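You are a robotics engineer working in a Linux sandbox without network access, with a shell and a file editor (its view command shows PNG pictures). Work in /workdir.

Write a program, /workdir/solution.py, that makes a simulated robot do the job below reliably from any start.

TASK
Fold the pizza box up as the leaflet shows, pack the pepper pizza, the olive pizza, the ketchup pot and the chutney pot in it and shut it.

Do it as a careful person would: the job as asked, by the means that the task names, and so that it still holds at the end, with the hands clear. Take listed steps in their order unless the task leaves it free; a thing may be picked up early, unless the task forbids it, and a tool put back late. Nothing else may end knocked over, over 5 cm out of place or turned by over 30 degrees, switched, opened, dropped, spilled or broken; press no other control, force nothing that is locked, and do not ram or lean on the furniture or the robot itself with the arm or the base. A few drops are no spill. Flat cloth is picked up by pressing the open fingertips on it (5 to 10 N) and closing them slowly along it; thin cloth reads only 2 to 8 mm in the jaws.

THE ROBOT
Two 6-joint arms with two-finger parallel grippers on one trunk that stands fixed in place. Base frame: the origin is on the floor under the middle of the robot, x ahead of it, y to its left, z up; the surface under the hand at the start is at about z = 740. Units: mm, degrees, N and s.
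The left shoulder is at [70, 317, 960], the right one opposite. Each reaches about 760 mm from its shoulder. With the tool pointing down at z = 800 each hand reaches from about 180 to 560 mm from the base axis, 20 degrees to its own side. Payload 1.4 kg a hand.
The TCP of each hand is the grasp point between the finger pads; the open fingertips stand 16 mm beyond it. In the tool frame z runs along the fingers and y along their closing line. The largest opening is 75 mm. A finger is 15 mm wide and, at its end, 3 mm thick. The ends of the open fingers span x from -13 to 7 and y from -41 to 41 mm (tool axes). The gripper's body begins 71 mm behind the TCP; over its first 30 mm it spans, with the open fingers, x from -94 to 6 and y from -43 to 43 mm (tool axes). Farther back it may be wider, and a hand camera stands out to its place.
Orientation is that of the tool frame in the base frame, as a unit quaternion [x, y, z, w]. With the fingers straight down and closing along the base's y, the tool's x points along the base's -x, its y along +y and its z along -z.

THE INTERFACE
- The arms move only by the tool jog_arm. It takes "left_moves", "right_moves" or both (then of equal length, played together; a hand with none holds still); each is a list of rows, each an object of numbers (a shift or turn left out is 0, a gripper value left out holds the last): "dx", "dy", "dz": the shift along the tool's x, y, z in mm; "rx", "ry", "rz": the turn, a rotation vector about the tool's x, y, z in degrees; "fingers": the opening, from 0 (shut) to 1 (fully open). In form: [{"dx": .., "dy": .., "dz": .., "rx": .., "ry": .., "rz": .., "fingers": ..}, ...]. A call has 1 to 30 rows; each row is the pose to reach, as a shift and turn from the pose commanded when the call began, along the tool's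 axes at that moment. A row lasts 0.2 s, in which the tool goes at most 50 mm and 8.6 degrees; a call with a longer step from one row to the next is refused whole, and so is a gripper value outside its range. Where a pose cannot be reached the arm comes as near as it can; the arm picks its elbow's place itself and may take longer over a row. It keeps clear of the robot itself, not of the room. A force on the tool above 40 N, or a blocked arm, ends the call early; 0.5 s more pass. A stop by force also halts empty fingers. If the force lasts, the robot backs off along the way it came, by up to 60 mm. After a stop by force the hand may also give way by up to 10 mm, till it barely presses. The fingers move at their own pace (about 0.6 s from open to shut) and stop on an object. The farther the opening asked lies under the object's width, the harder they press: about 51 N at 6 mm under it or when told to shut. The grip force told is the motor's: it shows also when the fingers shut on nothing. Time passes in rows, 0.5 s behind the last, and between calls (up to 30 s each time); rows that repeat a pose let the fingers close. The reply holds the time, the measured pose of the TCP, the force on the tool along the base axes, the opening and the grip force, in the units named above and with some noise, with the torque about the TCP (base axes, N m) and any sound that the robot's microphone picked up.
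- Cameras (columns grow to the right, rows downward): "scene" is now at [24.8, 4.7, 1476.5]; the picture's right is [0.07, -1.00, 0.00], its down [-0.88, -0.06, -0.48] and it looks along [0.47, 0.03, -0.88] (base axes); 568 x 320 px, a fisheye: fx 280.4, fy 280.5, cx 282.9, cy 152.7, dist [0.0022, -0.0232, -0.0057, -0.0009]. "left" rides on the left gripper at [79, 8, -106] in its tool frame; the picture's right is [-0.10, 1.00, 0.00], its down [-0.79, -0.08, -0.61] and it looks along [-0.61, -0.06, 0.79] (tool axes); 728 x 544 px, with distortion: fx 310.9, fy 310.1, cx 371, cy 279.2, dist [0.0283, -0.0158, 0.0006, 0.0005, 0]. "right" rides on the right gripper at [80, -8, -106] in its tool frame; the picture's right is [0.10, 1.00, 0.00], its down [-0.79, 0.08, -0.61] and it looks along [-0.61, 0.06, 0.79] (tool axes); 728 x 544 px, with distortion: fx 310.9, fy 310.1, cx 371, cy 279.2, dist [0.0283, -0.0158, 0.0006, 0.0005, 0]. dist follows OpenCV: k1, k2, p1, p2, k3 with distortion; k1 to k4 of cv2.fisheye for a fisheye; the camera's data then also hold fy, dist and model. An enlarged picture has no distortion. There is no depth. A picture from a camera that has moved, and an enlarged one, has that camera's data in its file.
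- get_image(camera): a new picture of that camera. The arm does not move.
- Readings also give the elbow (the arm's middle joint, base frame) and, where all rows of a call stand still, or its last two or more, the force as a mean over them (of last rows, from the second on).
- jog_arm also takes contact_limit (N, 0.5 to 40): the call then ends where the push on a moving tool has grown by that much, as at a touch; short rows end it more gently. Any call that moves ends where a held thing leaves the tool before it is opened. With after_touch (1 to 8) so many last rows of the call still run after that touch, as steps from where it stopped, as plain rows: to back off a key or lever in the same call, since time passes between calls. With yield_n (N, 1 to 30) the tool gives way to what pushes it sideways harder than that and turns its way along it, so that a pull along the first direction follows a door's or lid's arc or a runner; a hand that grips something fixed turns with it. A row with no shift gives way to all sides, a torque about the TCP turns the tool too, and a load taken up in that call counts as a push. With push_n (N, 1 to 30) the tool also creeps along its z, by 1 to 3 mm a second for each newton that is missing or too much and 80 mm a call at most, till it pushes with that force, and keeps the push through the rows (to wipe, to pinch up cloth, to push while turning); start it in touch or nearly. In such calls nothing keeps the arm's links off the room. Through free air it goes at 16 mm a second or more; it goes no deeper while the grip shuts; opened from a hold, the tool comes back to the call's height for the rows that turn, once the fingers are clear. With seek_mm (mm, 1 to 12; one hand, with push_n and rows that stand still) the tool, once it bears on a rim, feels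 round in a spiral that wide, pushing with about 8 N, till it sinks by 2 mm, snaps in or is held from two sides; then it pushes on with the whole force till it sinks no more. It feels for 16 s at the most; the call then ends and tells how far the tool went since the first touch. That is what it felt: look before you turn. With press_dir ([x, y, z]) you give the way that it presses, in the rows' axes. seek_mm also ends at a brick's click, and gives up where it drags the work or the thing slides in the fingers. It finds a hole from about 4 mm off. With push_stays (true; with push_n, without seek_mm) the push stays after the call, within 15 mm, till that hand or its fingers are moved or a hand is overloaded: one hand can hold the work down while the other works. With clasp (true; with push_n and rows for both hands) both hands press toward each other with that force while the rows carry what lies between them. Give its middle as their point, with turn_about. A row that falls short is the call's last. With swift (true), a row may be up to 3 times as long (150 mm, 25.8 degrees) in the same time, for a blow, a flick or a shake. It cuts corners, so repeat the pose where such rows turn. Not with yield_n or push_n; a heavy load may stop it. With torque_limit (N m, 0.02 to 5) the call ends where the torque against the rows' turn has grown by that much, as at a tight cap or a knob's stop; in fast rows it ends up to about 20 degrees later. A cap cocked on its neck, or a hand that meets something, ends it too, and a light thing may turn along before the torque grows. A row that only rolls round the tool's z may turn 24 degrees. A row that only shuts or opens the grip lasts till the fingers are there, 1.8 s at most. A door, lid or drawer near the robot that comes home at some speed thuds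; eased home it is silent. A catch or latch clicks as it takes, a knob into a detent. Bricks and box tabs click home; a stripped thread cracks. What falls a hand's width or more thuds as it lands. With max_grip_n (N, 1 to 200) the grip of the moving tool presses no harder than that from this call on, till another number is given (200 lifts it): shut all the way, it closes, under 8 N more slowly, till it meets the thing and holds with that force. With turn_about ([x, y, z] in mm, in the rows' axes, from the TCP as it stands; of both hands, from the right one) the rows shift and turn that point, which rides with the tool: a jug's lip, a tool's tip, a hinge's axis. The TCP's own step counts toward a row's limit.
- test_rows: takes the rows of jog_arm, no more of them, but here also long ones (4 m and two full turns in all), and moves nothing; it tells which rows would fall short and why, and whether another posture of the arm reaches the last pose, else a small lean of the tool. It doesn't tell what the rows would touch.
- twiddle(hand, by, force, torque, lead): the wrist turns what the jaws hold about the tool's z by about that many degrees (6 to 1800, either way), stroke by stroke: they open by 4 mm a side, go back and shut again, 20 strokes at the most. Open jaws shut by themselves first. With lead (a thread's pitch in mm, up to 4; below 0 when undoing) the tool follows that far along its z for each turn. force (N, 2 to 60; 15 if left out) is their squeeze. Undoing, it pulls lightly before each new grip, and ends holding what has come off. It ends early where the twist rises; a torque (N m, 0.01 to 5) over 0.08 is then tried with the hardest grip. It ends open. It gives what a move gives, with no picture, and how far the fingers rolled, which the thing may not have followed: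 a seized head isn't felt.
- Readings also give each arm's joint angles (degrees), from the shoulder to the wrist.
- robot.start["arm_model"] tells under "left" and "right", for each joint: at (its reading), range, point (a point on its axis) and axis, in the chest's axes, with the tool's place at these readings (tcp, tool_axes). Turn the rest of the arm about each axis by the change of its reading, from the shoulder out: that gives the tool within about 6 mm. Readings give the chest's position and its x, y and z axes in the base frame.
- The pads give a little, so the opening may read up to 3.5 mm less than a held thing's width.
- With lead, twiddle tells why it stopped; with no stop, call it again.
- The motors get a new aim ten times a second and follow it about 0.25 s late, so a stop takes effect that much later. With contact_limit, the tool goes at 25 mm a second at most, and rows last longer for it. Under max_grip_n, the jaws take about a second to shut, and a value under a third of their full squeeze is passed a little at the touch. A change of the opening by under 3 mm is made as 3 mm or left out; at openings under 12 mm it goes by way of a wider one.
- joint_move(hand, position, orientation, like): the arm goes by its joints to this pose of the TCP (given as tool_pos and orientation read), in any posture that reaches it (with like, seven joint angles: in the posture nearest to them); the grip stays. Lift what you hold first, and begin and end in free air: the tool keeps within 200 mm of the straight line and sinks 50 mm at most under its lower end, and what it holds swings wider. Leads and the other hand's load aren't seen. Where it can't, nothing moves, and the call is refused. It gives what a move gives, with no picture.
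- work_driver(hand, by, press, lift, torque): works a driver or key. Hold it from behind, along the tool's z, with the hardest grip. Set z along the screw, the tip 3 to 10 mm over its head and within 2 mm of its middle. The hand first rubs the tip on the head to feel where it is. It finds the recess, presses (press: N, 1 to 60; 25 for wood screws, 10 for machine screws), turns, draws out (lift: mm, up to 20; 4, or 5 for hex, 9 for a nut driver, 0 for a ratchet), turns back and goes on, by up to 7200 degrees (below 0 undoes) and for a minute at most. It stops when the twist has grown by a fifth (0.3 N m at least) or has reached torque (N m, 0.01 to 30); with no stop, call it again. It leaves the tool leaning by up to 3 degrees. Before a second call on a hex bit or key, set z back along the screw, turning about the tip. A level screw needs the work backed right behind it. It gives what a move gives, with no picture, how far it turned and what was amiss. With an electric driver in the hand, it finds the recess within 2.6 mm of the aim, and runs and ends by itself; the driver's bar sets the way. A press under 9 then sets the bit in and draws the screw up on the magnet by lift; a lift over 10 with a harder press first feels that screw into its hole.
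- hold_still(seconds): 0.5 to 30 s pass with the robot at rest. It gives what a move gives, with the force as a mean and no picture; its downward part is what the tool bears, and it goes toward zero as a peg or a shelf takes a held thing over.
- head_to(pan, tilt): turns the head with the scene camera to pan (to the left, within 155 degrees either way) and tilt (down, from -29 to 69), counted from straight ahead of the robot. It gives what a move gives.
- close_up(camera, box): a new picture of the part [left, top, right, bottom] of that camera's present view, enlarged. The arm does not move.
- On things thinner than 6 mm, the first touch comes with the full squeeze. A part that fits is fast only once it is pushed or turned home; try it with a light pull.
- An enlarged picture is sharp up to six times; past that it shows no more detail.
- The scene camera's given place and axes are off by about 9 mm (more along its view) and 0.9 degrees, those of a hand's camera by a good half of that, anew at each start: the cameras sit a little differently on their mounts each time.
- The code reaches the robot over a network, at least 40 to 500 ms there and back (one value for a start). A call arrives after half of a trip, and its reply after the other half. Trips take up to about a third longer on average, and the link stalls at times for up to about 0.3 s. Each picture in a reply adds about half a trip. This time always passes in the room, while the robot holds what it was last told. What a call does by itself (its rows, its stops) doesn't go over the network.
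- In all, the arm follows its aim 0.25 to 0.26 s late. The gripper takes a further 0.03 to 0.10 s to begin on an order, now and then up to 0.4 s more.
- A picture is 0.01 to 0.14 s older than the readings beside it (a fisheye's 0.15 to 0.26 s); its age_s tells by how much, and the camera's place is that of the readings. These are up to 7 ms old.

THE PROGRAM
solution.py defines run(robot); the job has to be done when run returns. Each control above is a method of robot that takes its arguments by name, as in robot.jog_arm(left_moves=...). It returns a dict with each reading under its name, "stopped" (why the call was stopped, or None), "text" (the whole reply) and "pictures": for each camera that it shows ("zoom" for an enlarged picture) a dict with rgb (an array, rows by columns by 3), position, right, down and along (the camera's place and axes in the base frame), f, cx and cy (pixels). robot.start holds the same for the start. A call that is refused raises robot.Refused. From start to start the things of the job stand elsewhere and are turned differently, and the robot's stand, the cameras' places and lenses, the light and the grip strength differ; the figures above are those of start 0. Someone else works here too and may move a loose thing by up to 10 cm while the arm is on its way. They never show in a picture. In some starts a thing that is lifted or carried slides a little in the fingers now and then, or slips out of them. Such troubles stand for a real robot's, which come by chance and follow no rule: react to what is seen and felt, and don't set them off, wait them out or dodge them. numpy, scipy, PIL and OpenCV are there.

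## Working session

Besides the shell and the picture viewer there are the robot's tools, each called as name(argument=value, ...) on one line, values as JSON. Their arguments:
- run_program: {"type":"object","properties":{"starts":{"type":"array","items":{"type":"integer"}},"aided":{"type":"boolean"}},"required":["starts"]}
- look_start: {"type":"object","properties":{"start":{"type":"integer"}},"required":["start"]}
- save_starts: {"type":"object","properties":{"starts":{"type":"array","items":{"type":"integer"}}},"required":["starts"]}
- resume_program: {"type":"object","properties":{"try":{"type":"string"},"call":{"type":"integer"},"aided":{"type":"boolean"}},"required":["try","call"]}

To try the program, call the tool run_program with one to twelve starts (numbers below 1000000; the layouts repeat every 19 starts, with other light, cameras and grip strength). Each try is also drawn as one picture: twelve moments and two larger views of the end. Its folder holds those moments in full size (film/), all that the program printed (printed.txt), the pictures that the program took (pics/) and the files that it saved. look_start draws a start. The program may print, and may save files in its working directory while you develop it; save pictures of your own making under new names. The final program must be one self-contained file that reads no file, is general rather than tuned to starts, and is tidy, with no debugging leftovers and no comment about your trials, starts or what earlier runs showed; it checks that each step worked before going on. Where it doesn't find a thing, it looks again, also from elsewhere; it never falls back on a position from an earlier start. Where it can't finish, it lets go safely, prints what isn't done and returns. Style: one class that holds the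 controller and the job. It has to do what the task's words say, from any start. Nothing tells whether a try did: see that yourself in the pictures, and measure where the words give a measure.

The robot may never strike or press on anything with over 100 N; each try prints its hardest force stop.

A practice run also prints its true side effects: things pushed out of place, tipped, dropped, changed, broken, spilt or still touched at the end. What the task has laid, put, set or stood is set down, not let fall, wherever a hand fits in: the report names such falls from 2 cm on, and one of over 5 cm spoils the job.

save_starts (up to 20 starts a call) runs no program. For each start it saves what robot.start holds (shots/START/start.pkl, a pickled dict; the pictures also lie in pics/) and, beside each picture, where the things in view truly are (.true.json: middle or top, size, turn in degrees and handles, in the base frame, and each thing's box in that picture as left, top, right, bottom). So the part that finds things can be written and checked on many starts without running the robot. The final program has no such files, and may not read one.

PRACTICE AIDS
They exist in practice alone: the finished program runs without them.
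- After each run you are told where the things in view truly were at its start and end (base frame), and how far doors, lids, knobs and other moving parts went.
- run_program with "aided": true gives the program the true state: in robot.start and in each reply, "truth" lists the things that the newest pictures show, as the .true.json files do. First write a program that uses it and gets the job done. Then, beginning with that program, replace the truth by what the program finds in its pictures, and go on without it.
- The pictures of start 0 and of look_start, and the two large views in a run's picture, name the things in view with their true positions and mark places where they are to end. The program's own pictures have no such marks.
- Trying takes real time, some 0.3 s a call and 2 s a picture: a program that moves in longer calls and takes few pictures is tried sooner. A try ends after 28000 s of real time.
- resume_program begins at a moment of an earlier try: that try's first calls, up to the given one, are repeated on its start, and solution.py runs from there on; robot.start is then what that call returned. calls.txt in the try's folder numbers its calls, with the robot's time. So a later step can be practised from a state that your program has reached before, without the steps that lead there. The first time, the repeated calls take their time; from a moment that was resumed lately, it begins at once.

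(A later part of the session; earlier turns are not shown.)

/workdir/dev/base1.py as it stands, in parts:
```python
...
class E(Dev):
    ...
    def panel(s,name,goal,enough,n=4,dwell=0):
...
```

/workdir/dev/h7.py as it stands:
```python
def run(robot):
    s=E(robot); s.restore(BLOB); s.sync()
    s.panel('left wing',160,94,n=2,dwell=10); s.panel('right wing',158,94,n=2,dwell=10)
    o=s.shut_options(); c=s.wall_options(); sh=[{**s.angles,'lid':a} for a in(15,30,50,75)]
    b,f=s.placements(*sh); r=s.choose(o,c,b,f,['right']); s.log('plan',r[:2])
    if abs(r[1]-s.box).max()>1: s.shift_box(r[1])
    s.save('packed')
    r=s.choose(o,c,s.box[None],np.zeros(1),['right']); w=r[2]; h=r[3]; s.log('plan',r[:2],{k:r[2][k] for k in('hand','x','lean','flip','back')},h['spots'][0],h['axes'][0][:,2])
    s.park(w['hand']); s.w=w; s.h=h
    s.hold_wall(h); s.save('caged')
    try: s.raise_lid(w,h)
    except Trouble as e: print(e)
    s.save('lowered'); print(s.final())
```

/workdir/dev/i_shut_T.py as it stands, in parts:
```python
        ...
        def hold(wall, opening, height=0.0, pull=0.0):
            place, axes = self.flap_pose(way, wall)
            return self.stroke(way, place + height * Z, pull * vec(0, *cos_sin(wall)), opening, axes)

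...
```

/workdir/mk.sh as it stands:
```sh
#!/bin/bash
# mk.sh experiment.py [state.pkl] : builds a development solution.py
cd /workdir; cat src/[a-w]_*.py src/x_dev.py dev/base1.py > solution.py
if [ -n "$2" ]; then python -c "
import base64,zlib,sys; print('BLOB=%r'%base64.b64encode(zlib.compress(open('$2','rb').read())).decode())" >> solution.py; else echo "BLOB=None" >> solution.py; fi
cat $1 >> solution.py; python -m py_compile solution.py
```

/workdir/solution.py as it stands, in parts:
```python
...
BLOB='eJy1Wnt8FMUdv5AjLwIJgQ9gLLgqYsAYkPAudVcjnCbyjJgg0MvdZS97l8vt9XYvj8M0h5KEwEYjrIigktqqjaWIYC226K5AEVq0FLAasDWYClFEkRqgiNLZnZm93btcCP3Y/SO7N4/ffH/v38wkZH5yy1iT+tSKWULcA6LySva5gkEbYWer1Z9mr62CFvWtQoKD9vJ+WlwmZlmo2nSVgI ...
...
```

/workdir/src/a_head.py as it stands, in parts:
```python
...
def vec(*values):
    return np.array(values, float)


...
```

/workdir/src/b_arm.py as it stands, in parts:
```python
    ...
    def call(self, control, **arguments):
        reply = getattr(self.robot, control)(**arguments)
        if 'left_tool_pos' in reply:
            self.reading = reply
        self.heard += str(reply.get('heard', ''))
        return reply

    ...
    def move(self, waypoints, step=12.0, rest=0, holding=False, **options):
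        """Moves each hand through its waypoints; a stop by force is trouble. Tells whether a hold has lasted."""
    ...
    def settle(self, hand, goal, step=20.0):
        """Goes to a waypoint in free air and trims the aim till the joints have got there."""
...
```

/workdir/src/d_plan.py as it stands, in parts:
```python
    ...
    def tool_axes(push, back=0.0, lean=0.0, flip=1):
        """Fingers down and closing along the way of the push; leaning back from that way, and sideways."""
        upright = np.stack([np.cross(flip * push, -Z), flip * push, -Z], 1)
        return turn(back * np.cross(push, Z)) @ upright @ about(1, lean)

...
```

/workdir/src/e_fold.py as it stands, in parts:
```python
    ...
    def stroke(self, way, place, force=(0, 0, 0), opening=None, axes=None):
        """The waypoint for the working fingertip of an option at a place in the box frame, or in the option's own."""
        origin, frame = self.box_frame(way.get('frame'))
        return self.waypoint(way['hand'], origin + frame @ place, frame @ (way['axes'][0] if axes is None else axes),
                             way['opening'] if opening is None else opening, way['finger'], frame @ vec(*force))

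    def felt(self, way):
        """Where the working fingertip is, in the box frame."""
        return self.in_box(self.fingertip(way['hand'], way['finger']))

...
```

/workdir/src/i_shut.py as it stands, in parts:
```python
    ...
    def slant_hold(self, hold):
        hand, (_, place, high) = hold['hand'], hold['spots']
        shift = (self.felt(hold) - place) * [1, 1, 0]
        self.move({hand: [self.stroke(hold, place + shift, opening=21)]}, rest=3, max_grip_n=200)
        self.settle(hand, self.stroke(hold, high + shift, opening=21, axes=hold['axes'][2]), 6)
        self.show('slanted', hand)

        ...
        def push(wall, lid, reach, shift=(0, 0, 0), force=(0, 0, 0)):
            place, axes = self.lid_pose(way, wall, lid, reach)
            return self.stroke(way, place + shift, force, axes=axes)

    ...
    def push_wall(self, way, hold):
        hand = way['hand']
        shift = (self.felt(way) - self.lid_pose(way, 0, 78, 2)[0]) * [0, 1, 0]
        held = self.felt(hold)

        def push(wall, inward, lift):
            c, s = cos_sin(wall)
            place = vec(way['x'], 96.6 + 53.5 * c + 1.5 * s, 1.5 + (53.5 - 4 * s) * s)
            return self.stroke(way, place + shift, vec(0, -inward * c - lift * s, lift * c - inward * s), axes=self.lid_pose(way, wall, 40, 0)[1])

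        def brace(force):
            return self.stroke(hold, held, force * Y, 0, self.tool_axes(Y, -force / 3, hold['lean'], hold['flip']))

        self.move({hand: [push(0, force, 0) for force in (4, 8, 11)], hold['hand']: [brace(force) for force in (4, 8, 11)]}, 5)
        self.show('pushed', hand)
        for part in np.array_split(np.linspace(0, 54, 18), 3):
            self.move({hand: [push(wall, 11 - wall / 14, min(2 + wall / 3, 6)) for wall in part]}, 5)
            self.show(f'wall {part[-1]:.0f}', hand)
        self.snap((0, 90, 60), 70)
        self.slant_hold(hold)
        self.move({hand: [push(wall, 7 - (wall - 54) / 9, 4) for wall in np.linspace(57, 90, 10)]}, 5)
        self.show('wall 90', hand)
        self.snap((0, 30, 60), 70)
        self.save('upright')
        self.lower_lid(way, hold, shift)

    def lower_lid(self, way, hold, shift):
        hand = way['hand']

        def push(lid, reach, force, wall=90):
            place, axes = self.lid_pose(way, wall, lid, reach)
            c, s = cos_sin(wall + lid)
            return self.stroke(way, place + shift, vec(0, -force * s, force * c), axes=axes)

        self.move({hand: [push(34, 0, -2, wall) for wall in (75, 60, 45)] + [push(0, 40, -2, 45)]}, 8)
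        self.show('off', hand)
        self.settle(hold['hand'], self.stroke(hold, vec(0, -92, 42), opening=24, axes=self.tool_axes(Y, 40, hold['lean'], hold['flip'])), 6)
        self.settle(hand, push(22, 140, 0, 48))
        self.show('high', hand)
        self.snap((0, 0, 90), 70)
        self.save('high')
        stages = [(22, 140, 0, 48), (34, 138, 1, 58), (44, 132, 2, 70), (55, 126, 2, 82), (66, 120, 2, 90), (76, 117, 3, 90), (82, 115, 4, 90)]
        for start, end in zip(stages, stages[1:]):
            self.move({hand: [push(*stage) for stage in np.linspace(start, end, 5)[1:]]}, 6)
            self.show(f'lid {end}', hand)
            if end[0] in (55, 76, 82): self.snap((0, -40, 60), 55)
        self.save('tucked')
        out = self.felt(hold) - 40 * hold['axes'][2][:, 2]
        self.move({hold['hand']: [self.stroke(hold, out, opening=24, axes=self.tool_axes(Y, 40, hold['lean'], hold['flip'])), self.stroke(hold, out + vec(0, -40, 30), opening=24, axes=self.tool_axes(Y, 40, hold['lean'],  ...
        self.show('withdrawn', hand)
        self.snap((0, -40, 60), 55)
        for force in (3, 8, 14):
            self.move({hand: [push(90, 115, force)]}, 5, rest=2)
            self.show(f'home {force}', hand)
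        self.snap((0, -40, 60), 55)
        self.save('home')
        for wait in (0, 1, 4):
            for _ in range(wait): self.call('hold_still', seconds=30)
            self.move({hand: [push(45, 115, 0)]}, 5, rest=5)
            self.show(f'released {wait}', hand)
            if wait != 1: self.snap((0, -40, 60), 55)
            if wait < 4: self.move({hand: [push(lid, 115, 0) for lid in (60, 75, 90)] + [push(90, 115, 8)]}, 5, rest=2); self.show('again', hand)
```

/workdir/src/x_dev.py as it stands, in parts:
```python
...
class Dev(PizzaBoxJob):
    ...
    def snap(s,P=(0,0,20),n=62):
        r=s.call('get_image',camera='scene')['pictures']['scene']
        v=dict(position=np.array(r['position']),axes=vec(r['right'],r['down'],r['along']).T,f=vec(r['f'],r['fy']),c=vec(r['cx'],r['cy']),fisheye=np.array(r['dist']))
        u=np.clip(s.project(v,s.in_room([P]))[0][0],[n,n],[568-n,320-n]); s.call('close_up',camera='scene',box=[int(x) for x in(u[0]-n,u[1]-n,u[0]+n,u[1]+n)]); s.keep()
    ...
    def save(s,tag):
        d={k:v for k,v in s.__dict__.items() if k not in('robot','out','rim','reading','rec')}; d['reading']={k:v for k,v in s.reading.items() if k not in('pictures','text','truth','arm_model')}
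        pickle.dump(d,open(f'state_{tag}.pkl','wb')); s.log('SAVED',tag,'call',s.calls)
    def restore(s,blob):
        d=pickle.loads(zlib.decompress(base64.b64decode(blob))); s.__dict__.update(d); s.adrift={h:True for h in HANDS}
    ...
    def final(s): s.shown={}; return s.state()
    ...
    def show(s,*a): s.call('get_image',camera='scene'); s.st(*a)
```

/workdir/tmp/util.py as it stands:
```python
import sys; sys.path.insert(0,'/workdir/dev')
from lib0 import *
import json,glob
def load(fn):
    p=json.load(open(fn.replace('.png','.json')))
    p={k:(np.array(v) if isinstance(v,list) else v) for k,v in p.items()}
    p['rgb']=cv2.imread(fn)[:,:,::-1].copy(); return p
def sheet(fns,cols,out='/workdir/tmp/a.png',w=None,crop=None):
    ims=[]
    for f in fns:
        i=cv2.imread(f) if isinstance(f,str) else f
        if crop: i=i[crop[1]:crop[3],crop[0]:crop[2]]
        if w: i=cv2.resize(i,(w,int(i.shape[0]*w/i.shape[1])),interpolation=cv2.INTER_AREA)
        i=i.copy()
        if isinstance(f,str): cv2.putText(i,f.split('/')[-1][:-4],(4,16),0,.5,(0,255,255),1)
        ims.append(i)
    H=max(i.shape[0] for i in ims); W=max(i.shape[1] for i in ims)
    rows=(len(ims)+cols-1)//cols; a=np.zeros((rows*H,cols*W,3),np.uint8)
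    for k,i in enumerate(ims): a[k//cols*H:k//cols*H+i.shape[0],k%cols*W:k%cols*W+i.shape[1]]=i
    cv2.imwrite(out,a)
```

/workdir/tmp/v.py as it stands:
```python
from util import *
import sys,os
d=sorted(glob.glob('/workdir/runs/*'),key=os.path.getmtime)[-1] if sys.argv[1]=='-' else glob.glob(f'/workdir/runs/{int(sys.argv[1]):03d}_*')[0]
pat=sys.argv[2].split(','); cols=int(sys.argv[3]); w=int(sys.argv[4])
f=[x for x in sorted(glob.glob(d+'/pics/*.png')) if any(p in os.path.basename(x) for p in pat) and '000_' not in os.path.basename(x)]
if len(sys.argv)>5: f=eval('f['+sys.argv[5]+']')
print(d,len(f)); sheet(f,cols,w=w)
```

```bash
cd /workdir; tmp/l 054 | cut -c1-125; cd tmp; python v.py 54 zoom 4 390
```

```text
965 STOPPED stopped in row 10 (left hand): the held thing left the tool
965 KEY jog_arm stopped in row 10 (left hand) the held thing left the tool
967 off r [-2.2 200.2 30.5] F [-3.6 -2.8 -5] w 0.0 g 39.2 BW=32 LBE=87 RBE=85 box[458 64 149]
977 high r [0 181 168] F [-0.4 0.5 -4.5] w 0.0 g 39.2 L=34
979 SAVED high call 979
981 lid (34, 138, 1, 58) r [3.6 122.1 186.4] F [5.1 6 1.1] w 0.0 g 39.6 L=44
983 lid (44, 132, 2, 70) r [0.8 60.1 176.9] F [5.3 6.9 -0.2] w 0.0 g 39.1 L=54
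985 lid (55, 126, 2, 82) r [5 10.8 160.4] F [0.2 13 12.7] w 0.0 g 39.1 L=58 box[465 83 149]
989 lid (66, 120, 2, 90) r [2.9 -10.4 107.2] F [4.3 8.9 2] w 0.0 g 40.0 BW=84 L=68
991 lid (76, 117, 3, 90) r [3.3 -16.4 96.9] F [2.6 11.3 13.5] w 0.0 g 39.2 BW=89 RW=89
995 lid (82, 115, 4, 90) r [4.7 -20.4 94] F [-0.4 11.6 19.7] w 0.0 g 39.2 F=87 box[465 85 149]
997 SAVED tucked call 997
999 withdrawn r [0.1 -17.5 72.6] F [1.1 1.4 3.9] w 0.0 g 39.2 LBE=90 L=81 RW=88 F=68 box[463 87 151]
1003 home 3 r [2.1 -18.8 61.9] F [1.2 4.2 8.6] w 0.0 g 39.4 L=85 F=50
1005 home 8 r [1.6 -18.2 58.3] F [-1.3 0.7 9.8] w 0.0 g 39.4 F=39
1007 home 14 r [1.7 -16.6 55] F [-0.7 -1.3 14] w 0.0 g 39.2 L=87 F=28
1009 SAVED home call 1009
1011 released 0 r [1.1 17 135] F [-5.7 -6.6 -1.3] w 0.0 g 39.5 BW=77 L=58 F=53 box[462 86 151]
1015 again r [2.9 -19.6 58.3] F [-2.1 -2.2 8.1] w 0.0 g 38.7 BW=90 L=87 RW=91 F=36 box[463 87 151]
1018 released 1 r [0.4 15.9 136.2] F [-5.5 -7.8 -0.7] w 0.0 g 39.8 BW=76 L=58 F=52
1020 again r [2.3 -19.1 58.2] F [2.2 5.1 9] w 0.0 g 39.6 BW=89 L=88 LW=97 F=37 box[465 95 152]
1026 released 4 r [0.6 16 135.5] F [-5 -7.3 -1.5] w 0.0 g 39.3 BW=74 L=57 F=52 box[465 94 151]
1028 SAVED lowered call 1028

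/workdir/runs/054_start8 9
```

View /workdir/tmp/a.png

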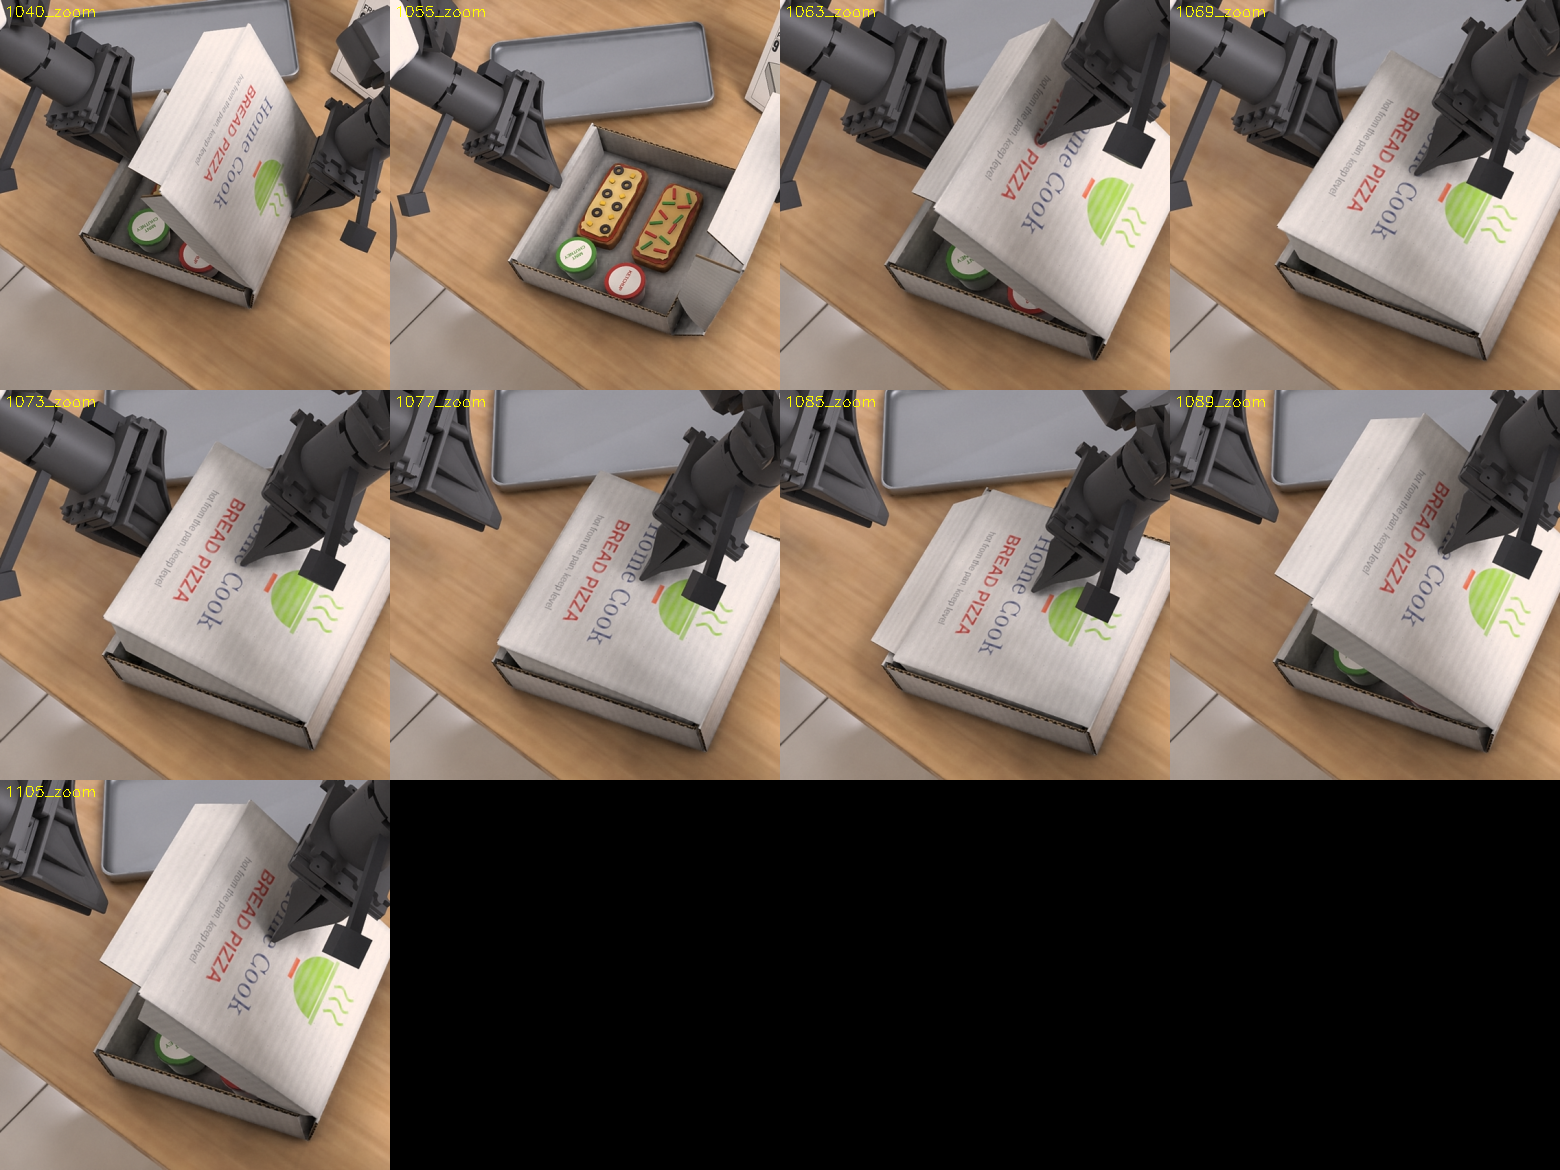

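```bash
cd /workdir
python - <<'E'
s=open('src/i_shut.py').read()
a=s.index("        self.settle(hold['hand'], self.stroke(hold, vec(0, -92, 42)"); b=s.index("        self.settle(hand, push(22, 140, 0, 48))")
s=s[:a]+'''        axes = self.tool_axes(Y, 36, hold['lean'], hold['flip'])
        self.move({hold['hand']: [self.stroke(hold, vec(0, y, z), opening=o, axes=axes) for y, z, o in ((-92, 45, 30), (-115, 80, 30), (-135, 60, 0))]}, 8)
        self.settle(hold['hand'], self.stroke(hold, vec(0, -104, 25), opening=0, axes=axes), 6)
'''+s[b:]
a=s.index("        out = self.felt(hold) - 40"); b=s.index("        for force in (3, 8, 14):")
s=s[:a]+s[b:]
a=s.index("        for wait in (0, 1, 4):")
s=s[:a]+'''        self.move({hand: [push(70, 115, 0)]}, 5, rest=5)
        self.show('released', hand)
        self.snap((0, -40, 60), 55)
'''
s=s.replace("        self.slant_hold(hold)\n","        self.slant_hold(hold)\n")
open('src/i_shut.py','w').write(s)
s=open('dev/h7.py').read()
s=s.replace("s.panel('left wing',160,94,n=2,dwell=10); s.panel('right wing',158,94,n=2,dwell=10)","s.panel('flap',168,98,n=3,dwell=10)")
open('dev/h7.py','w').write(s)
E
./mk.sh dev/h7.py runs/053_start8/state_packed.pkl; cd tmp; python fake.py 8 | tail -2
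```

```text
[1048 1820s] SAVED lowered call 1048
LBE=86 LS=91 LW=99 RFE=90 RBE=85 RS=90 RW=97 FW=90 WT=81 LFE=90 IW=98 F=82 box[468.  77. 151.]
```

resume_program(try="053_start8", call=910, aided=true)

```text
start 8: the program ran to its end; ended at 1801 s after 101 calls; force stops 1, the hardest at 41 N; side effects: box front is still touched; box lid is still touched; picture: runs/055_start8/film.png
truly, at the start (base frame, mm): pizza box middle [340.0, -9.0, 741.0], turned 137.0 degrees; pepper pizza middle [720.0, -13.0, 755.0], turned 178.0 degrees; pizza box inside top [338.0, -10.0, 743.0], turned 137.0 degrees; olive pizza middle [719.0, 73.0, 755.0], turned -178.0 degrees; ketchup pot middle [757.0, 181.0, 760.0], turned -180.0 degrees; chutney pot middle [681.0, 181.0, 760.0], turned -180.0 degrees; pizza box back wall middle [256.0, -98.0, 741.0], turned to -0.0 degrees (shut 90.0, open 0.0); pizza box left back ear middle [349.0, -184.0, 741.0], turned to 0.0 degrees (shut 90.0, open 0.0); pizza box left side middle [432.0, -96.0, 741.0], turned to 0.0 degrees (shut 90.0, open 0.0); pizza box lid middle [177.0, -183.0, 741.0], turned to 0.0 degrees (shut 90.0, open 0.0); pizza box left lid wing middle [259.0, -265.0, 741.0], turned to 0.0 degrees (shut 90.0, open 0.0); pizza box right front ear middle [331.0, 167.0, 741.0], turned to -0.0 degrees (shut 90.0, open 0.0); pizza box right back ear middle [164.0, -11.0, 741.0], turned to 0.0 degrees (shut 90.0, open 0.0); pizza box right side middle [247.0, 77.0, 741.0], turned to 0.0 degrees (shut 90.0, open 0.0); pizza box right lid wing middle [89.0, -106.0, 741.0], turned to 0.0 degrees (shut 90.0, open 0.0); box leaflet middle [530.0, -304.0, 873.0], turned -144.0 degrees
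truly, at the end (base frame, mm): pizza box middle [460.0, 123.0, 741.0], turned 135.0 degrees; pepper pizza middle [455.0, 82.0, 754.0], turned 142.0 degrees; pizza box inside top [458.0, 121.0, 743.0], turned 135.0 degrees; olive pizza middle [505.0, 131.0, 754.0], turned 136.0 degrees; ketchup pot middle [388.0, 156.0, 759.0], turned 131.0 degrees; chutney pot middle [443.0, 195.0, 759.0], turned 101.0 degrees; pizza box front wall middle [528.0, 192.0, 767.0], turned to 89.5 degrees (shut 90.0, open 0.0); pizza box inner wall middle [523.0, 187.0, 767.0], turned to 93.3 degrees (shut 90.0, open 0.0); pizza box wall top middle [525.0, 189.0, 792.0], turned to 85.8 degrees (shut 90.0, open 0.0); pizza box lid flap middle [472.0, 135.0, 913.0], turned to 99.0 degrees (shut 90.0, open 0.0); pizza box lid middle [421.0, 83.0, 859.0], turned to 60.4 degrees (shut 90.0, open 0.0); pizza box right front ear middle [474.0, 239.0, 766.0], turned to 89.6 degrees (shut 90.0, open 0.0); pizza box left lid wing middle [498.0, 31.0, 849.0], turned to 106.7 degrees (shut 90.0, open 0.0); pizza box right lid wing middle [367.0, 159.0, 849.0], turned to 106.4 degrees (shut 90.0, open 0.0); pizza box left side middle [532.0, 52.0, 767.0], turned to 91.6 degrees (shut 90.0, open 0.0); pizza box right side middle [388.0, 193.0, 767.0], turned to 91.6 degrees (shut 90.0, open 0.0)
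truly, parts that move: pizza box back wall turns from 90 (shut) to 0 (open) degrees: -0 at the start, -0 to 64.1 on the way, 26.7 at the end; pizza box left back ear turns from 90 (shut) to 0 (open) degrees: 0 at the start, 0 to 88.6 on the way, 86.7 at the end; pizza box left side turns from 90 (shut) to 0 (open) degrees: 0 at the start, 0 to 91.6 on the way, 91.6 at the end; pizza box lid turns from 90 (shut) to 0 (open) degrees: 0 at the start, 0 to 67 on the way, 60.4 at the end; pizza box left lid wing turns from 90 (shut) to 0 (open) degrees: 0 at the start, 0 to 165.2 on the way, 106.7 at the end; pizza box right front ear turns from 90 (shut) to 0 (open) degrees: -0 at the start, -0 to 90 on the way, 89.6 at the end; pizza box right back ear turns from 90 (shut) to 0 (open) degrees: 0 at the start, 0 to 88 on the way, 85.4 at the end; pizza box right side turns from 90 (shut) to 0 (open) degrees: 0 at the start, 0 to 91.6 on the way, 91.6 at the end
the arm was stopped: stopped in row 4 (right hand): the force on the tool passed its limit at 41 N (the readings are from after the stop); the commanded pose is now the measured one
BW=27 LBE=87 LS=92 L=60 LW=107 RFE=90 RBE=85 RS=92 RW=106 FW=90 WT=86 LFE=90 IW=93 F=99 box[460. 123. 135.]
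```

```bash
cd /workdir; tmp/l 055 | cut -c1-125; cd tmp; python v.py 55 zoom 4 390 -8:
```

```text
911 plan 0.03 right {'flip': 1, 'lean': 0} x [1 0 0] z [0 0 -1] hold None cpu 0.0
919 squeeze d49 h12 t25 w68 r [1.1 283.6 1.4] F [0.2 1.3 23.9] w 63.5 g 0.0 box[468 76 151] B[2.1 341.3 27.9]
920 to 103 t32 w56 r [1.9 284.7 1.8] F [-3 -3.5 23.1] w 52.9 g 0.0 F=100 B[2.8 329.7 29.8]
921 to 126 t36 w40 r [2.4 284.7 2.5] F [-2.3 -2.3 25.1] w 37.5 g 0.2 F=122 B[3.4 315.1 24.5]
922 to 151 t31 w27 r [2 286.7 2.2] F [-3.6 -5.5 22.4] w 27.5 g 0.0 F=142 B[3.4 309.9 17]
923 to 168 t17 w21 r [0.6 287.1 0.9] F [-2.2 -2.7 25.6] w 18.6 g 0.1 F=165 B[1.3 304.8 6.7]
924 dwell r [0.6 286.8 1] F [-1.4 -1.9 25.6] w 18.6 g 0.1
926 rest r [1.7 288.1 8.7] F [-0.4 0 -3.1] w 75.1 g 0.1 F=99
929 SAVED flap call 929
929 plan ((0.9784155327853085), ([468., 76., 151]))
929 SAVED packed call 929
929 plan ((0.9784155327853085), ([468., 76., 151])) {'hand': 'right', 'x': 0, 'lean': 12, 'flip': 1, 'back': 24} [0 -93.2 95]
941 wall held l [0.7 -93.4 19] F [-7.9 -1.5 2.5] w 8.6 g 57.6 WT=82 box[466 74 150]
941 SAVED caged call 941
945 KEY jog_arm the right forearm leant on something, up to 5 N 
947 4 r [-6.2 325.4 7] F [-3.1 1.3 -3.7] w 0.0 g 44.4 FW=90 box[469 77 151]
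949 16 r [-5.3 321.6 34.2] F [-4.9 1.8 -2.9] w 0.0 g 44.6 L=5 box[469 78 151]
951 40 r [-0.3 295.8 87.5] F [-3.6 9.3 0.2] w 0.0 g 44.8 L=19 box[472 85 150]
953 60 r [10.3 219.6 148.8] F [0.2 12.7 15.7] w 0.0 g 44.8 L=57 WT=86 IW=94 box[477 100 148] tilt1
955 75 r [3.1 180.3 111.6] F [4.3 4.4 0.4] w 0.0 g 44.6 L=62 box[470 81 150]
957 low r [0.6 159.3 30.2] F [3.1 4 3.9] w 0.0 g 44.7 BW=7 box[470 80 150]
961 crease r [0.1 151.4 1.8] F [0.2 8.3 6.3] w 0.0 g 44.1 L=58 box[469 79 150]
963 SAVED crease call 963
965 pushed r [-5.8 140.3 6.4] F [-2.5 7.6 -2.6] w 0.0 g 44.2 BW=10 L=67 box[468 76 151]
967 wall 16 r [-5.7 138.1 21.6] F [-4.2 2.7 -6.7] w 0.0 g 44.0 BW=28 L=44 box[466 74 150]
969 wall 35 r [-7.5 130.2 35.6] F [0.6 4.8 -6] w 0.0 g 44.8 BW=50 L=32 box[465 70 151]
971 wall 54 r [-7.7 122 41.8] F [0.4 4.9 -6.2] w 0.0 g 44.8 BW=64 LBE=88 RBE=88 box[465 69 151]
982 UNSETTLED left [4.3 0.7 -1.9] q [7.8 65 52.7 62.8 56.5 -17.2] lack [0 -0 -0.5 -0.5 -0.4 -0.5] trim [0.3 -0.6 0.8 1 -3 1.5
983 slanted l [4.2 -80.8 38] F [-12.2 -8.3 -3.6] w 22.4 g 1.5 BW=47 box[464 67 155] tilt6
985 wall 90 r [-4.1 104.4 43.2] F [5.1 12.2 1.1] w 0.0 g 44.3 BW=62 box[467 72 153] tilt6
987 SAVED upright call 987
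989 off r [-1.9 200.9 31.9] F [-2.9 -4 -4.6] w 0.0 g 44.9 BW=27 LBE=87 RBE=85 box[456 60 151]
998 high r [-1.3 181.5 169.6] F [-5.5 -3.1 -1.3] w 0.0 g 44.2 L=40
1000 SAVED high call 1000
1002 lid (34, 138, 1, 58) r [5.2 123.6 186.5] F [4.6 5.9 0.2] w 0.0 g 44.3 L=52
1004 lid (44, 132, 2, 70) r [2.3 60.4 177.8] F [4.6 7.6 -0.3] w 0.0 g 44.7 L=63 box[457 62 151]
1006 lid (55, 126, 2, 82) r [16.1 15.4 167.6] F [0.9 15.6 16.9] w 0.0 g 44.6 LW=101 RS=92 RW=102 box[465 99 147]
1010 lid (66, 120, 2, 90) r [33.2 -11.1 156.3] F [0 17.7 26.1] w 0.0 g 44.3 L=61 LW=104 RW=104 box[460 119 137]
1011 STOPPED stopped in row 4 (right hand): the force on the tool passed its limit at 41 N (the readings are from after the s
1011 KEY jog_arm stops so far 1, the hardest at 41 N
1011 KEY jog_arm stopped in row 4 (right hand) the force on the tool passed its limit at 41 N (the readings are from after th
1011 SAVED lowered call 1011

/workdir/runs/055_start8 7
```

```bash
cd /workdir/tmp; cat > wj.py <<'E'
import numpy as np
out=np.array([(6.3,0),(7.5,7.7),(12.6,15.8),(22.1,24.9),(35.3,34.1),(51.6,42.2),(159,42.2)])
t=np.linspace(0,len(out)-1,600); e=np.c_[np.interp(t,range(len(out)),out[:,0]),np.interp(t,range(len(out)),out[:,1])]
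for bw in (40,50,60,65,70,75,80,85,90):
    C=np.array([96.6+50*np.cos(np.radians(bw)),1.5+50*np.sin(np.radians(bw))]); r=[]
    for L in range(20,100,5):
        a=np.radians(bw+L); u=np.array([np.cos(a),np.sin(a)]); n=np.array([-u[1],u[0]])
        P=C+e[:,:1]*u+e[:,1:]*n; m=(P[:,0]>91.6)&(P[:,0]<95.5)
        r.append(f'{P[m,1].min()-49.1:4.0f}' if m.any() else '   .')
    print(bw,''.join(r))
print('L ',''.join(f'{L:4d}' for L in range(20,100,5)))
E
python wj.py; cd ..; ls start0/pics shots/8/pics | head -20; ls runs/014_start8/pics | head -30
```

```text
40    .   .   .   .   .   .  31  21  13   8   3  -2  -6  -9 -13 -16
50    .   .   .  35  25  18  13   9   5   1  -2  -5  -8 -11 -14 -17
60   34  26  20  15  12   8   6   3   1  -2  -4  -6  -9 -12 -14 -17
65   21  17  14  11   8   6   3   1  -1  -3  -5  -7  -9 -11 -14 -17
70   15  12   9   7   6   4   2   1  -1  -3  -5  -7  -9 -11 -13 -16
75   10   9   7   6   5   3   2   1  -1  -3  -4  -6  -8 -10 -12 -15
80    8   7   6   5   4   3   2   1  -0  -2  -3  -4  -6  -8 -10 -13
85    7   7   6   5   5   4   3   2   1   1  -1  -2  -3  -5  -6  -8
90    8   7   7   7   7   6   6   .   .   .   .   .   .   .   .   .
L    20  25  30  35  40  45  50  55  60  65  70  75  80  85  90  95
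shots/8/pics:
000_left.json
000_left.png
000_left.true.json
000_right.json
000_right.png
000_right.true.json
000_scene.json
000_scene.png
000_scene.true.json

start0/pics:
000_left.json
000_left.png
000_right.json
000_right.png
000_scene.json
000_scene.png
000_left.json
000_left.png
000_right.json
000_right.png
000_scene.json
000_scene.png
006_scene.json
006_scene.png
009_scene.json
009_scene.png
012_scene.json
012_scene.png
013_zoom.json
013_zoom.png
014_zoom.json
014_zoom.png
015_zoom.json
015_zoom.png
019_right.json
019_right.png
020_scene.json
020_scene.png
021_zoom.json
021_zoom.png
026_right.json
026_right.png
031_right.json
031_right.png
036_right.json
036_right.png
```

```bash
cd /workdir
python - <<'E'
s=open('src/i_shut.py').read()
s=s.replace("        self.slant_hold(hold)\n","")
s=s.replace("""        self.move({hand: [push(wall, 7 - (wall - 54) / 9, 4) for wall in np.linspace(57, 90, 10)]}, 5)
""","""        self.move({hand: [push(wall, 7 - (wall - 54) / 9, 7) for wall in np.linspace(57, 90, 10)]}, 5)
        self.call('hold_still', seconds=10)
""")
s=s.replace("""        self.move({hand: [push(34, 0, -2, wall) for wall in (75, 60, 45)] + [push(0, 40, -2, 45)]}, 8)
""","""        self.move({hand: [push(34, 0, -2, wall) for wall in (75, 60, 45)] + [push(0, 40, -2, 45)], hold['hand']: [self.stroke(hold, vec(0, -93, 20), opening=0)]}, 8)
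""")
s=s.replace("""        self.move({hold['hand']: [self.stroke(hold, vec(0, y, z), opening=o, axes=axes) for y, z, o in ((-92, 45, 30), (-115, 80, 30), (-135, 60, 0))]}, 8)
""","""        self.move({hold['hand']: [self.stroke(hold, vec(0, -93, z), opening=34) for z in (20, 20, 20, 75)]}, 8, max_grip_n=200)
        self.settle(hold['hand'], self.stroke(hold, vec(0, -135, 65), opening=0, axes=axes))
""")
s=s.replace("push(22, 140, 0, 48))","push(22, 110, 0, 42))")
s=s.replace("stages = [(22, 140, 0, 48), (34, 138, 1, 58), (44, 132, 2, 70), (55, 126, 2, 82), (66, 120, 2, 90), (76, 117, 3, 90), (82, 115, 4, 90)]","stages = [(22, 110, 0, 42), (40, 108, 1, 58), (47, 106, 2, 74), (54, 104, 3, 90), (66, 104, 3, 90), (76, 104, 3, 90), (82, 104, 4, 90)]")
s=s.replace("(55, 76, 82)","(54, 76, 82)").replace("push(90, 115, force)","push(90, 104, force)").replace("push(70, 115, 0)","push(60, 104, 0)")
open('src/i_shut.py','w').write(s)
E
cat > dev/h6.py <<'E'
def run(robot):
    s=E(robot); s.restore(BLOB)
    try: s.push_wall(s.w,s.h)
    except Trouble as e: print(e)
    s.save('lowered'); print(s.final())
E
./mk.sh dev/h6.py runs/055_start8/state_crease.pkl; cd tmp; python fake.py 8 | tail -2
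```

```text
[1021 1797s] SAVED lowered call 1021
BW=6 LBE=86 LS=92 L=59 LW=99 RFE=90 RBE=85 RS=90 RW=97 FW=90 WT=85 LFE=90 IW=96 F=99 box[469.  79. 150.]
```

resume_program(try="055_start8", call=963, aided=true)

```text
start 8: the program ran to its end; ended at 1786 s after 26 calls; force stops 1, the hardest at 40 N; side effects: none; picture: runs/056_start8/film.png
truly, at the start (base frame, mm): pizza box middle [340.0, -9.0, 741.0], turned 137.0 degrees; pepper pizza middle [720.0, -13.0, 755.0], turned 178.0 degrees; pizza box inside top [338.0, -10.0, 743.0], turned 137.0 degrees; olive pizza middle [719.0, 73.0, 755.0], turned -178.0 degrees; ketchup pot middle [757.0, 181.0, 760.0], turned -180.0 degrees; chutney pot middle [681.0, 181.0, 760.0], turned -180.0 degrees; pizza box back wall middle [256.0, -98.0, 741.0], turned to -0.0 degrees (shut 90.0, open 0.0); pizza box left back ear middle [349.0, -184.0, 741.0], turned to 0.0 degrees (shut 90.0, open 0.0); pizza box left side middle [432.0, -96.0, 741.0], turned to 0.0 degrees (shut 90.0, open 0.0); pizza box lid middle [177.0, -183.0, 741.0], turned to 0.0 degrees (shut 90.0, open 0.0); pizza box left lid wing middle [259.0, -265.0, 741.0], turned to 0.0 degrees (shut 90.0, open 0.0); pizza box right front ear middle [331.0, 167.0, 741.0], turned to -0.0 degrees (shut 90.0, open 0.0); pizza box right back ear middle [164.0, -11.0, 741.0], turned to 0.0 degrees (shut 90.0, open 0.0); pizza box right side middle [247.0, 77.0, 741.0], turned to 0.0 degrees (shut 90.0, open 0.0); pizza box right lid wing middle [89.0, -106.0, 741.0], turned to 0.0 degrees (shut 90.0, open 0.0); box leaflet middle [530.0, -304.0, 873.0], turned -144.0 degrees
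truly, at the end (base frame, mm): pizza box middle [465.0, 73.0, 741.0], turned 150.0 degrees; pepper pizza middle [465.0, 30.0, 754.0], turned 149.0 degrees; pizza box inside top [465.0, 72.0, 743.0], turned 150.0 degrees; olive pizza middle [507.0, 94.0, 754.0], turned 150.0 degrees; ketchup pot middle [390.0, 85.0, 759.0], turned 146.0 degrees; chutney pot middle [432.0, 138.0, 759.0], turned 116.0 degrees; pizza box wall top middle [512.0, 154.0, 792.0], turned to 85.4 degrees (shut 90.0, open 0.0); pizza box front wall middle [514.0, 157.0, 767.0], turned to 89.4 degrees (shut 90.0, open 0.0); pizza box inner wall middle [510.0, 151.0, 767.0], turned to 93.8 degrees (shut 90.0, open 0.0); pizza box back wall middle [408.0, -25.0, 760.0], turned to 46.6 degrees (shut 90.0, open 0.0); pizza box lid middle [391.0, -54.0, 868.0], turned to 33.1 degrees (shut 90.0, open 0.0); pizza box right back ear middle [354.0, 28.0, 767.0], turned to 86.6 degrees (shut 90.0, open 0.0); pizza box left lid wing middle [482.0, -86.0, 875.0], turned to 99.0 degrees (shut 90.0, open 0.0); pizza box right lid wing middle [319.0, 9.0, 875.0], turned to 97.1 degrees (shut 90.0, open 0.0); pizza box left side middle [553.0, 22.0, 767.0], turned to 91.0 degrees (shut 90.0, open 0.0); pizza box right side middle [378.0, 124.0, 767.0], turned to 89.8 degrees (shut 90.0, open 0.0)
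truly, parts that move: pizza box back wall turns from 90 (shut) to 0 (open) degrees: -0 at the start, -0 to 91 on the way, 46.6 at the end; pizza box left back ear turns from 90 (shut) to 0 (open) degrees: 0 at the start, 0 to 103.6 on the way, 87.8 at the end; pizza box left side turns from 90 (shut) to 0 (open) degrees: 0 at the start, 0 to 91.5 on the way, 91 at the end; pizza box lid turns from 90 (shut) to 0 (open) degrees: 0 at the start, 0 to 67 on the way, 33.1 at the end; pizza box left lid wing turns from 90 (shut) to 0 (open) degrees: 0 at the start, 0 to 99.1 on the way, 99 at the end; pizza box right front ear turns from 90 (shut) to 0 (open) degrees: -0 at the start, -0 to -0 on the way, -0 at the end; pizza box right back ear turns from 90 (shut) to 0 (open) degrees: 0 at the start, 0 to 103.6 on the way, 86.6 at the end; pizza box right side turns from 90 (shut) to 0 (open) degrees: 0 at the start, 0 to 90 on the way, 89.8 at the end
the arm was stopped: stopped in row 1 (left hand): the force on the tool passed its limit at 40 N (the readings are from after the stop); the commanded pose is now the measured one
BW=47 LBE=88 LS=91 L=33 LW=99 RFE=90 RBE=87 RS=90 RW=97 FW=89 WT=85 LFE=90 IW=94 F=99 box[465.  73. 150.]
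```

```bash
cd /workdir; tmp/l 056 | cut -c1-125; cd tmp; python v.py 56 zoom 4 390 -8:
```

```text
965 pushed r [-5.4 140.6 6.6] F [0.8 11.9 -2] w 0.0 g 44.3 BW=10 L=67 box[468 76 150]
967 wall 16 r [-5.3 138 21.4] F [-4.5 3.1 -6.5] w 0.0 g 44.7 BW=28 L=44 box[466 74 150]
969 wall 35 r [-7.8 130.5 35.6] F [0.3 4.8 -6.7] w 0.0 g 44.6 BW=49 L=32 box[466 70 151]
971 wall 54 r [-7.7 121.1 42.5] F [-0.8 4.4 -6.3] w 0.0 g 44.4 BW=65 LBE=89 RBE=88 box[465 69 151]
976 wall 90 r [-5.8 98.1 51.3] F [-0.3 15.5 8.3] w 0.0 g 44.0 BW=91 LBE=104 RBE=104 box[465 70 151]
978 SAVED upright call 978
980 off r [-2 201.2 31.7] F [-3.7 -3.3 -4.7] w 0.0 g 44.4 BW=47 LBE=88 RBE=87 box[465 73 150]
989 STOPPED stopped in row 1 (left hand): the force on the tool passed its limit at 40 N (the readings are from after the sto
989 KEY jog_arm stops so far 1, the hardest at 40 N
989 KEY jog_arm stopped in row 1 (left hand) the force on the tool passed its limit at 40 N (the readings are from after the 
989 SAVED lowered call 989

/workdir/runs/056_start8 3
```

```bash
cd /workdir; python - <<'E'
s=open('src/i_shut.py').read()
s=s.replace("self.tool_axes(Y, 36, hold['lean'], hold['flip'])","self.tool_axes(Y, 26, hold['lean'], hold['flip'])")
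s=s.replace("self.settle(hold['hand'], self.stroke(hold, vec(0, -135, 65), opening=0, axes=axes))","self.settle(hold['hand'], self.stroke(hold, vec(0, -112, 70), opening=0, axes=axes))")
s=s.replace("vec(0, -104, 25)","vec(0, -103, 30)")
open('src/i_shut.py','w').write(s)
E
cat > dev/h6.py <<'E'
def run(robot):
    s=E(robot); s.restore(BLOB); s.box=vec(465,73,150)
    try: s.lower_lid(s.w,s.h,vec(0,0,0))
    except Trouble as e: print(e)
    s.save('lowered'); print(s.final())
E
./mk.sh dev/h6.py runs/056_start8/state_upright.pkl; cd tmp; python fake.py 8 | tail -2
```

```text
[1021 1809s] SAVED lowered call 1021
BW=91 LBE=104 LS=91 L=33 LW=99 RFE=90 RBE=104 RS=90 RW=97 FW=90 WT=85 LFE=90 IW=96 F=99 box[465.  70. 151.]
```

resume_program(try="056_start8", call=978, aided=true)

```text
start 8: the program ran to its end; ended at 1820 s after 50 calls; force stops 0; side effects: box lid is still touched; picture: runs/057_start8/film.png
truly, at the start (base frame, mm): pizza box middle [340.0, -9.0, 741.0], turned 137.0 degrees; pepper pizza middle [720.0, -13.0, 755.0], turned 178.0 degrees; pizza box inside top [338.0, -10.0, 743.0], turned 137.0 degrees; olive pizza middle [719.0, 73.0, 755.0], turned -178.0 degrees; ketchup pot middle [757.0, 181.0, 760.0], turned -180.0 degrees; chutney pot middle [681.0, 181.0, 760.0], turned -180.0 degrees; pizza box back wall middle [256.0, -98.0, 741.0], turned to -0.0 degrees (shut 90.0, open 0.0); pizza box left back ear middle [349.0, -184.0, 741.0], turned to 0.0 degrees (shut 90.0, open 0.0); pizza box left side middle [432.0, -96.0, 741.0], turned to 0.0 degrees (shut 90.0, open 0.0); pizza box lid middle [177.0, -183.0, 741.0], turned to 0.0 degrees (shut 90.0, open 0.0); pizza box left lid wing middle [259.0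, -265.0, 741.0], turned to 0.0 degrees (shut 90.0, open 0.0); pizza box right front ear middle [331.0, 167.0, 741.0], turned to -0.0 degrees (shut 90.0, open 0.0); pizza box right back ear middle [164.0, -11.0, 741.0], turned to 0.0 degrees (shut 90.0, open 0.0); pizza box right side middle [247.0, 77.0, 741.0], turned to 0.0 degrees (shut 90.0, open 0.0); pizza box right lid wing middle [89.0, -106.0, 741.0], turned to 0.0 degrees (shut 90.0, open 0.0); box leaflet middle [530.0, -304.0, 873.0], turned -144.0 degrees
truly, at the end (base frame, mm): pizza box middle [465.0, 76.0, 741.0], turned 150.0 degrees; pepper pizza middle [464.0, 33.0, 754.0], turned 148.0 degrees; pizza box inside top [464.0, 75.0, 743.0], turned 150.0 degrees; olive pizza middle [507.0, 98.0, 754.0], turned 150.0 degrees; ketchup pot middle [399.0, 85.0, 759.0], turned 148.0 degrees; chutney pot middle [433.0, 143.0, 759.0], turned 116.0 degrees; pizza box wall top middle [513.0, 157.0, 792.0], turned to 85.6 degrees (shut 90.0, open 0.0); pizza box lid middle [454.0, 56.0, 837.0], turned to 66.1 degrees (shut 90.0, open 0.0); pizza box front wall middle [514.0, 160.0, 767.0], turned to 89.4 degrees (shut 90.0, open 0.0); pizza box inner wall middle [511.0, 153.0, 767.0], turned to 93.6 degrees (shut 90.0, open 0.0); pizza box right front ear middle [450.0, 193.0, 767.0], turned to 89.6 degrees (shut 90.0, open 0.0); pizza box lid flap middle [497.0, 131.0, 864.0], turned to 98.1 degrees (shut 90.0, open 0.0); pizza box left lid wing middle [541.0, 20.0, 822.0], turned to 99.0 degrees (shut 90.0, open 0.0); pizza box right lid wing middle [376.0, 117.0, 822.0], turned to 87.9 degrees (shut 90.0, open 0.0); pizza box back wall middle [415.0, -10.0, 767.0], turned to 83.6 degrees (shut 90.0,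 open 0.0); pizza box left back ear middle [481.0, -42.0, 766.0], turned to 89.3 degrees (shut 90.0, open 0.0)
truly, parts that move: pizza box back wall turns from 90 (shut) to 0 (open) degrees: -0 at the start, -0 to 91 on the way, 83.6 at the end; pizza box left back ear turns from 90 (shut) to 0 (open) degrees: 0 at the start, 0 to 103.6 on the way, 89.3 at the end; pizza box left side turns from 90 (shut) to 0 (open) degrees: 0 at the start, 0 to 91.5 on the way, 91 at the end; pizza box lid turns from 90 (shut) to 0 (open) degrees: 0 at the start, 0 to 91.9 on the way, 66.1 at the end; pizza box left lid wing turns from 90 (shut) to 0 (open) degrees: 0 at the start, 0 to 99 on the way, 99 at the end; pizza box right front ear turns from 90 (shut) to 0 (open) degrees: -0 at the start, -0 to 89.6 on the way, 89.6 at the end; pizza box right back ear turns from 90 (shut) to 0 (open) degrees: 0 at the start, 0 to 103.6 on the way, 86.7 at the end; pizza box right side turns from 90 (shut) to 0 (open) degrees: 0 at the start, 0 to 90 on the way, 89.8 at the end
BW=84 LBE=89 LS=91 L=66 LW=99 RFE=90 RBE=87 RS=90 RW=88 FW=89 WT=86 LFE=90 IW=94 F=98 box[465.  76. 150.]
```

```bash
cd /workdir; tmp/l 057 | cut -c1-125; cd tmp; python v.py 57 zoom 3 420 -6:
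```

```text
980 off r [-1.7 200.6 31.8] F [-3.2 -2.7 -4] w 0.0 g 44.4 BW=47 LBE=88 RBE=87 box[465 72 150]
996 high r [-1.2 184.8 132.6] F [1 -0.7 -4.6] w 0.0 g 44.6
998 SAVED high call 998
1000 lid (40, 108, 1, 58) r [3.1 111.3 156.9] F [5.4 4.8 0.6] w 0.0 g 44.3 BW=58 L=37
1002 lid (47, 106, 2, 74) r [1.3 55.3 148.7] F [4.4 6.6 0.7] w 0.0 g 44.4 BW=72 L=48
1004 lid (54, 104, 3, 90) r [0.3 14 119.7] F [5 7.9 1.5] w 0.0 g 44.0 BW=85 LBE=89 L=57
1008 lid (66, 104, 3, 90) r [2.8 5.7 99.9] F [4.9 8.6 1.9] w 0.0 g 44.5 BW=90 L=63
1010 lid (76, 104, 3, 90) r [4 -0.7 90.9] F [0.1 9.8 12.5] w 0.0 g 44.2 L=66 RW=90 box[466 76 150]
1014 lid (82, 104, 4, 90) r [6.4 -6.4 88.8] F [0.1 13.4 19.3] w 0.0 g 44.4 RW=88 box[467 81 150]
1016 SAVED tucked call 1016
1018 home 3 r [3.6 -3.9 58] F [0.4 -0.6 4.2] w 0.0 g 44.0 L=88 box[467 80 150]
1020 home 8 r [2.2 -1 51] F [0.7 -0.3 5.5] w 0.0 g 44.2 L=92 box[466 80 150]
1022 home 14 r [2.7 -0.2 48.7] F [1.6 0 8.5] w 0.0 g 44.7
1024 SAVED home call 1024
1026 released r [1.2 9 106.5] F [-5.2 -8.1 -1.9] w 0.0 g 44.6 BW=84 L=66 box[465 76 150]
1028 SAVED lowered call 1028

/workdir/runs/057_start8 6
```

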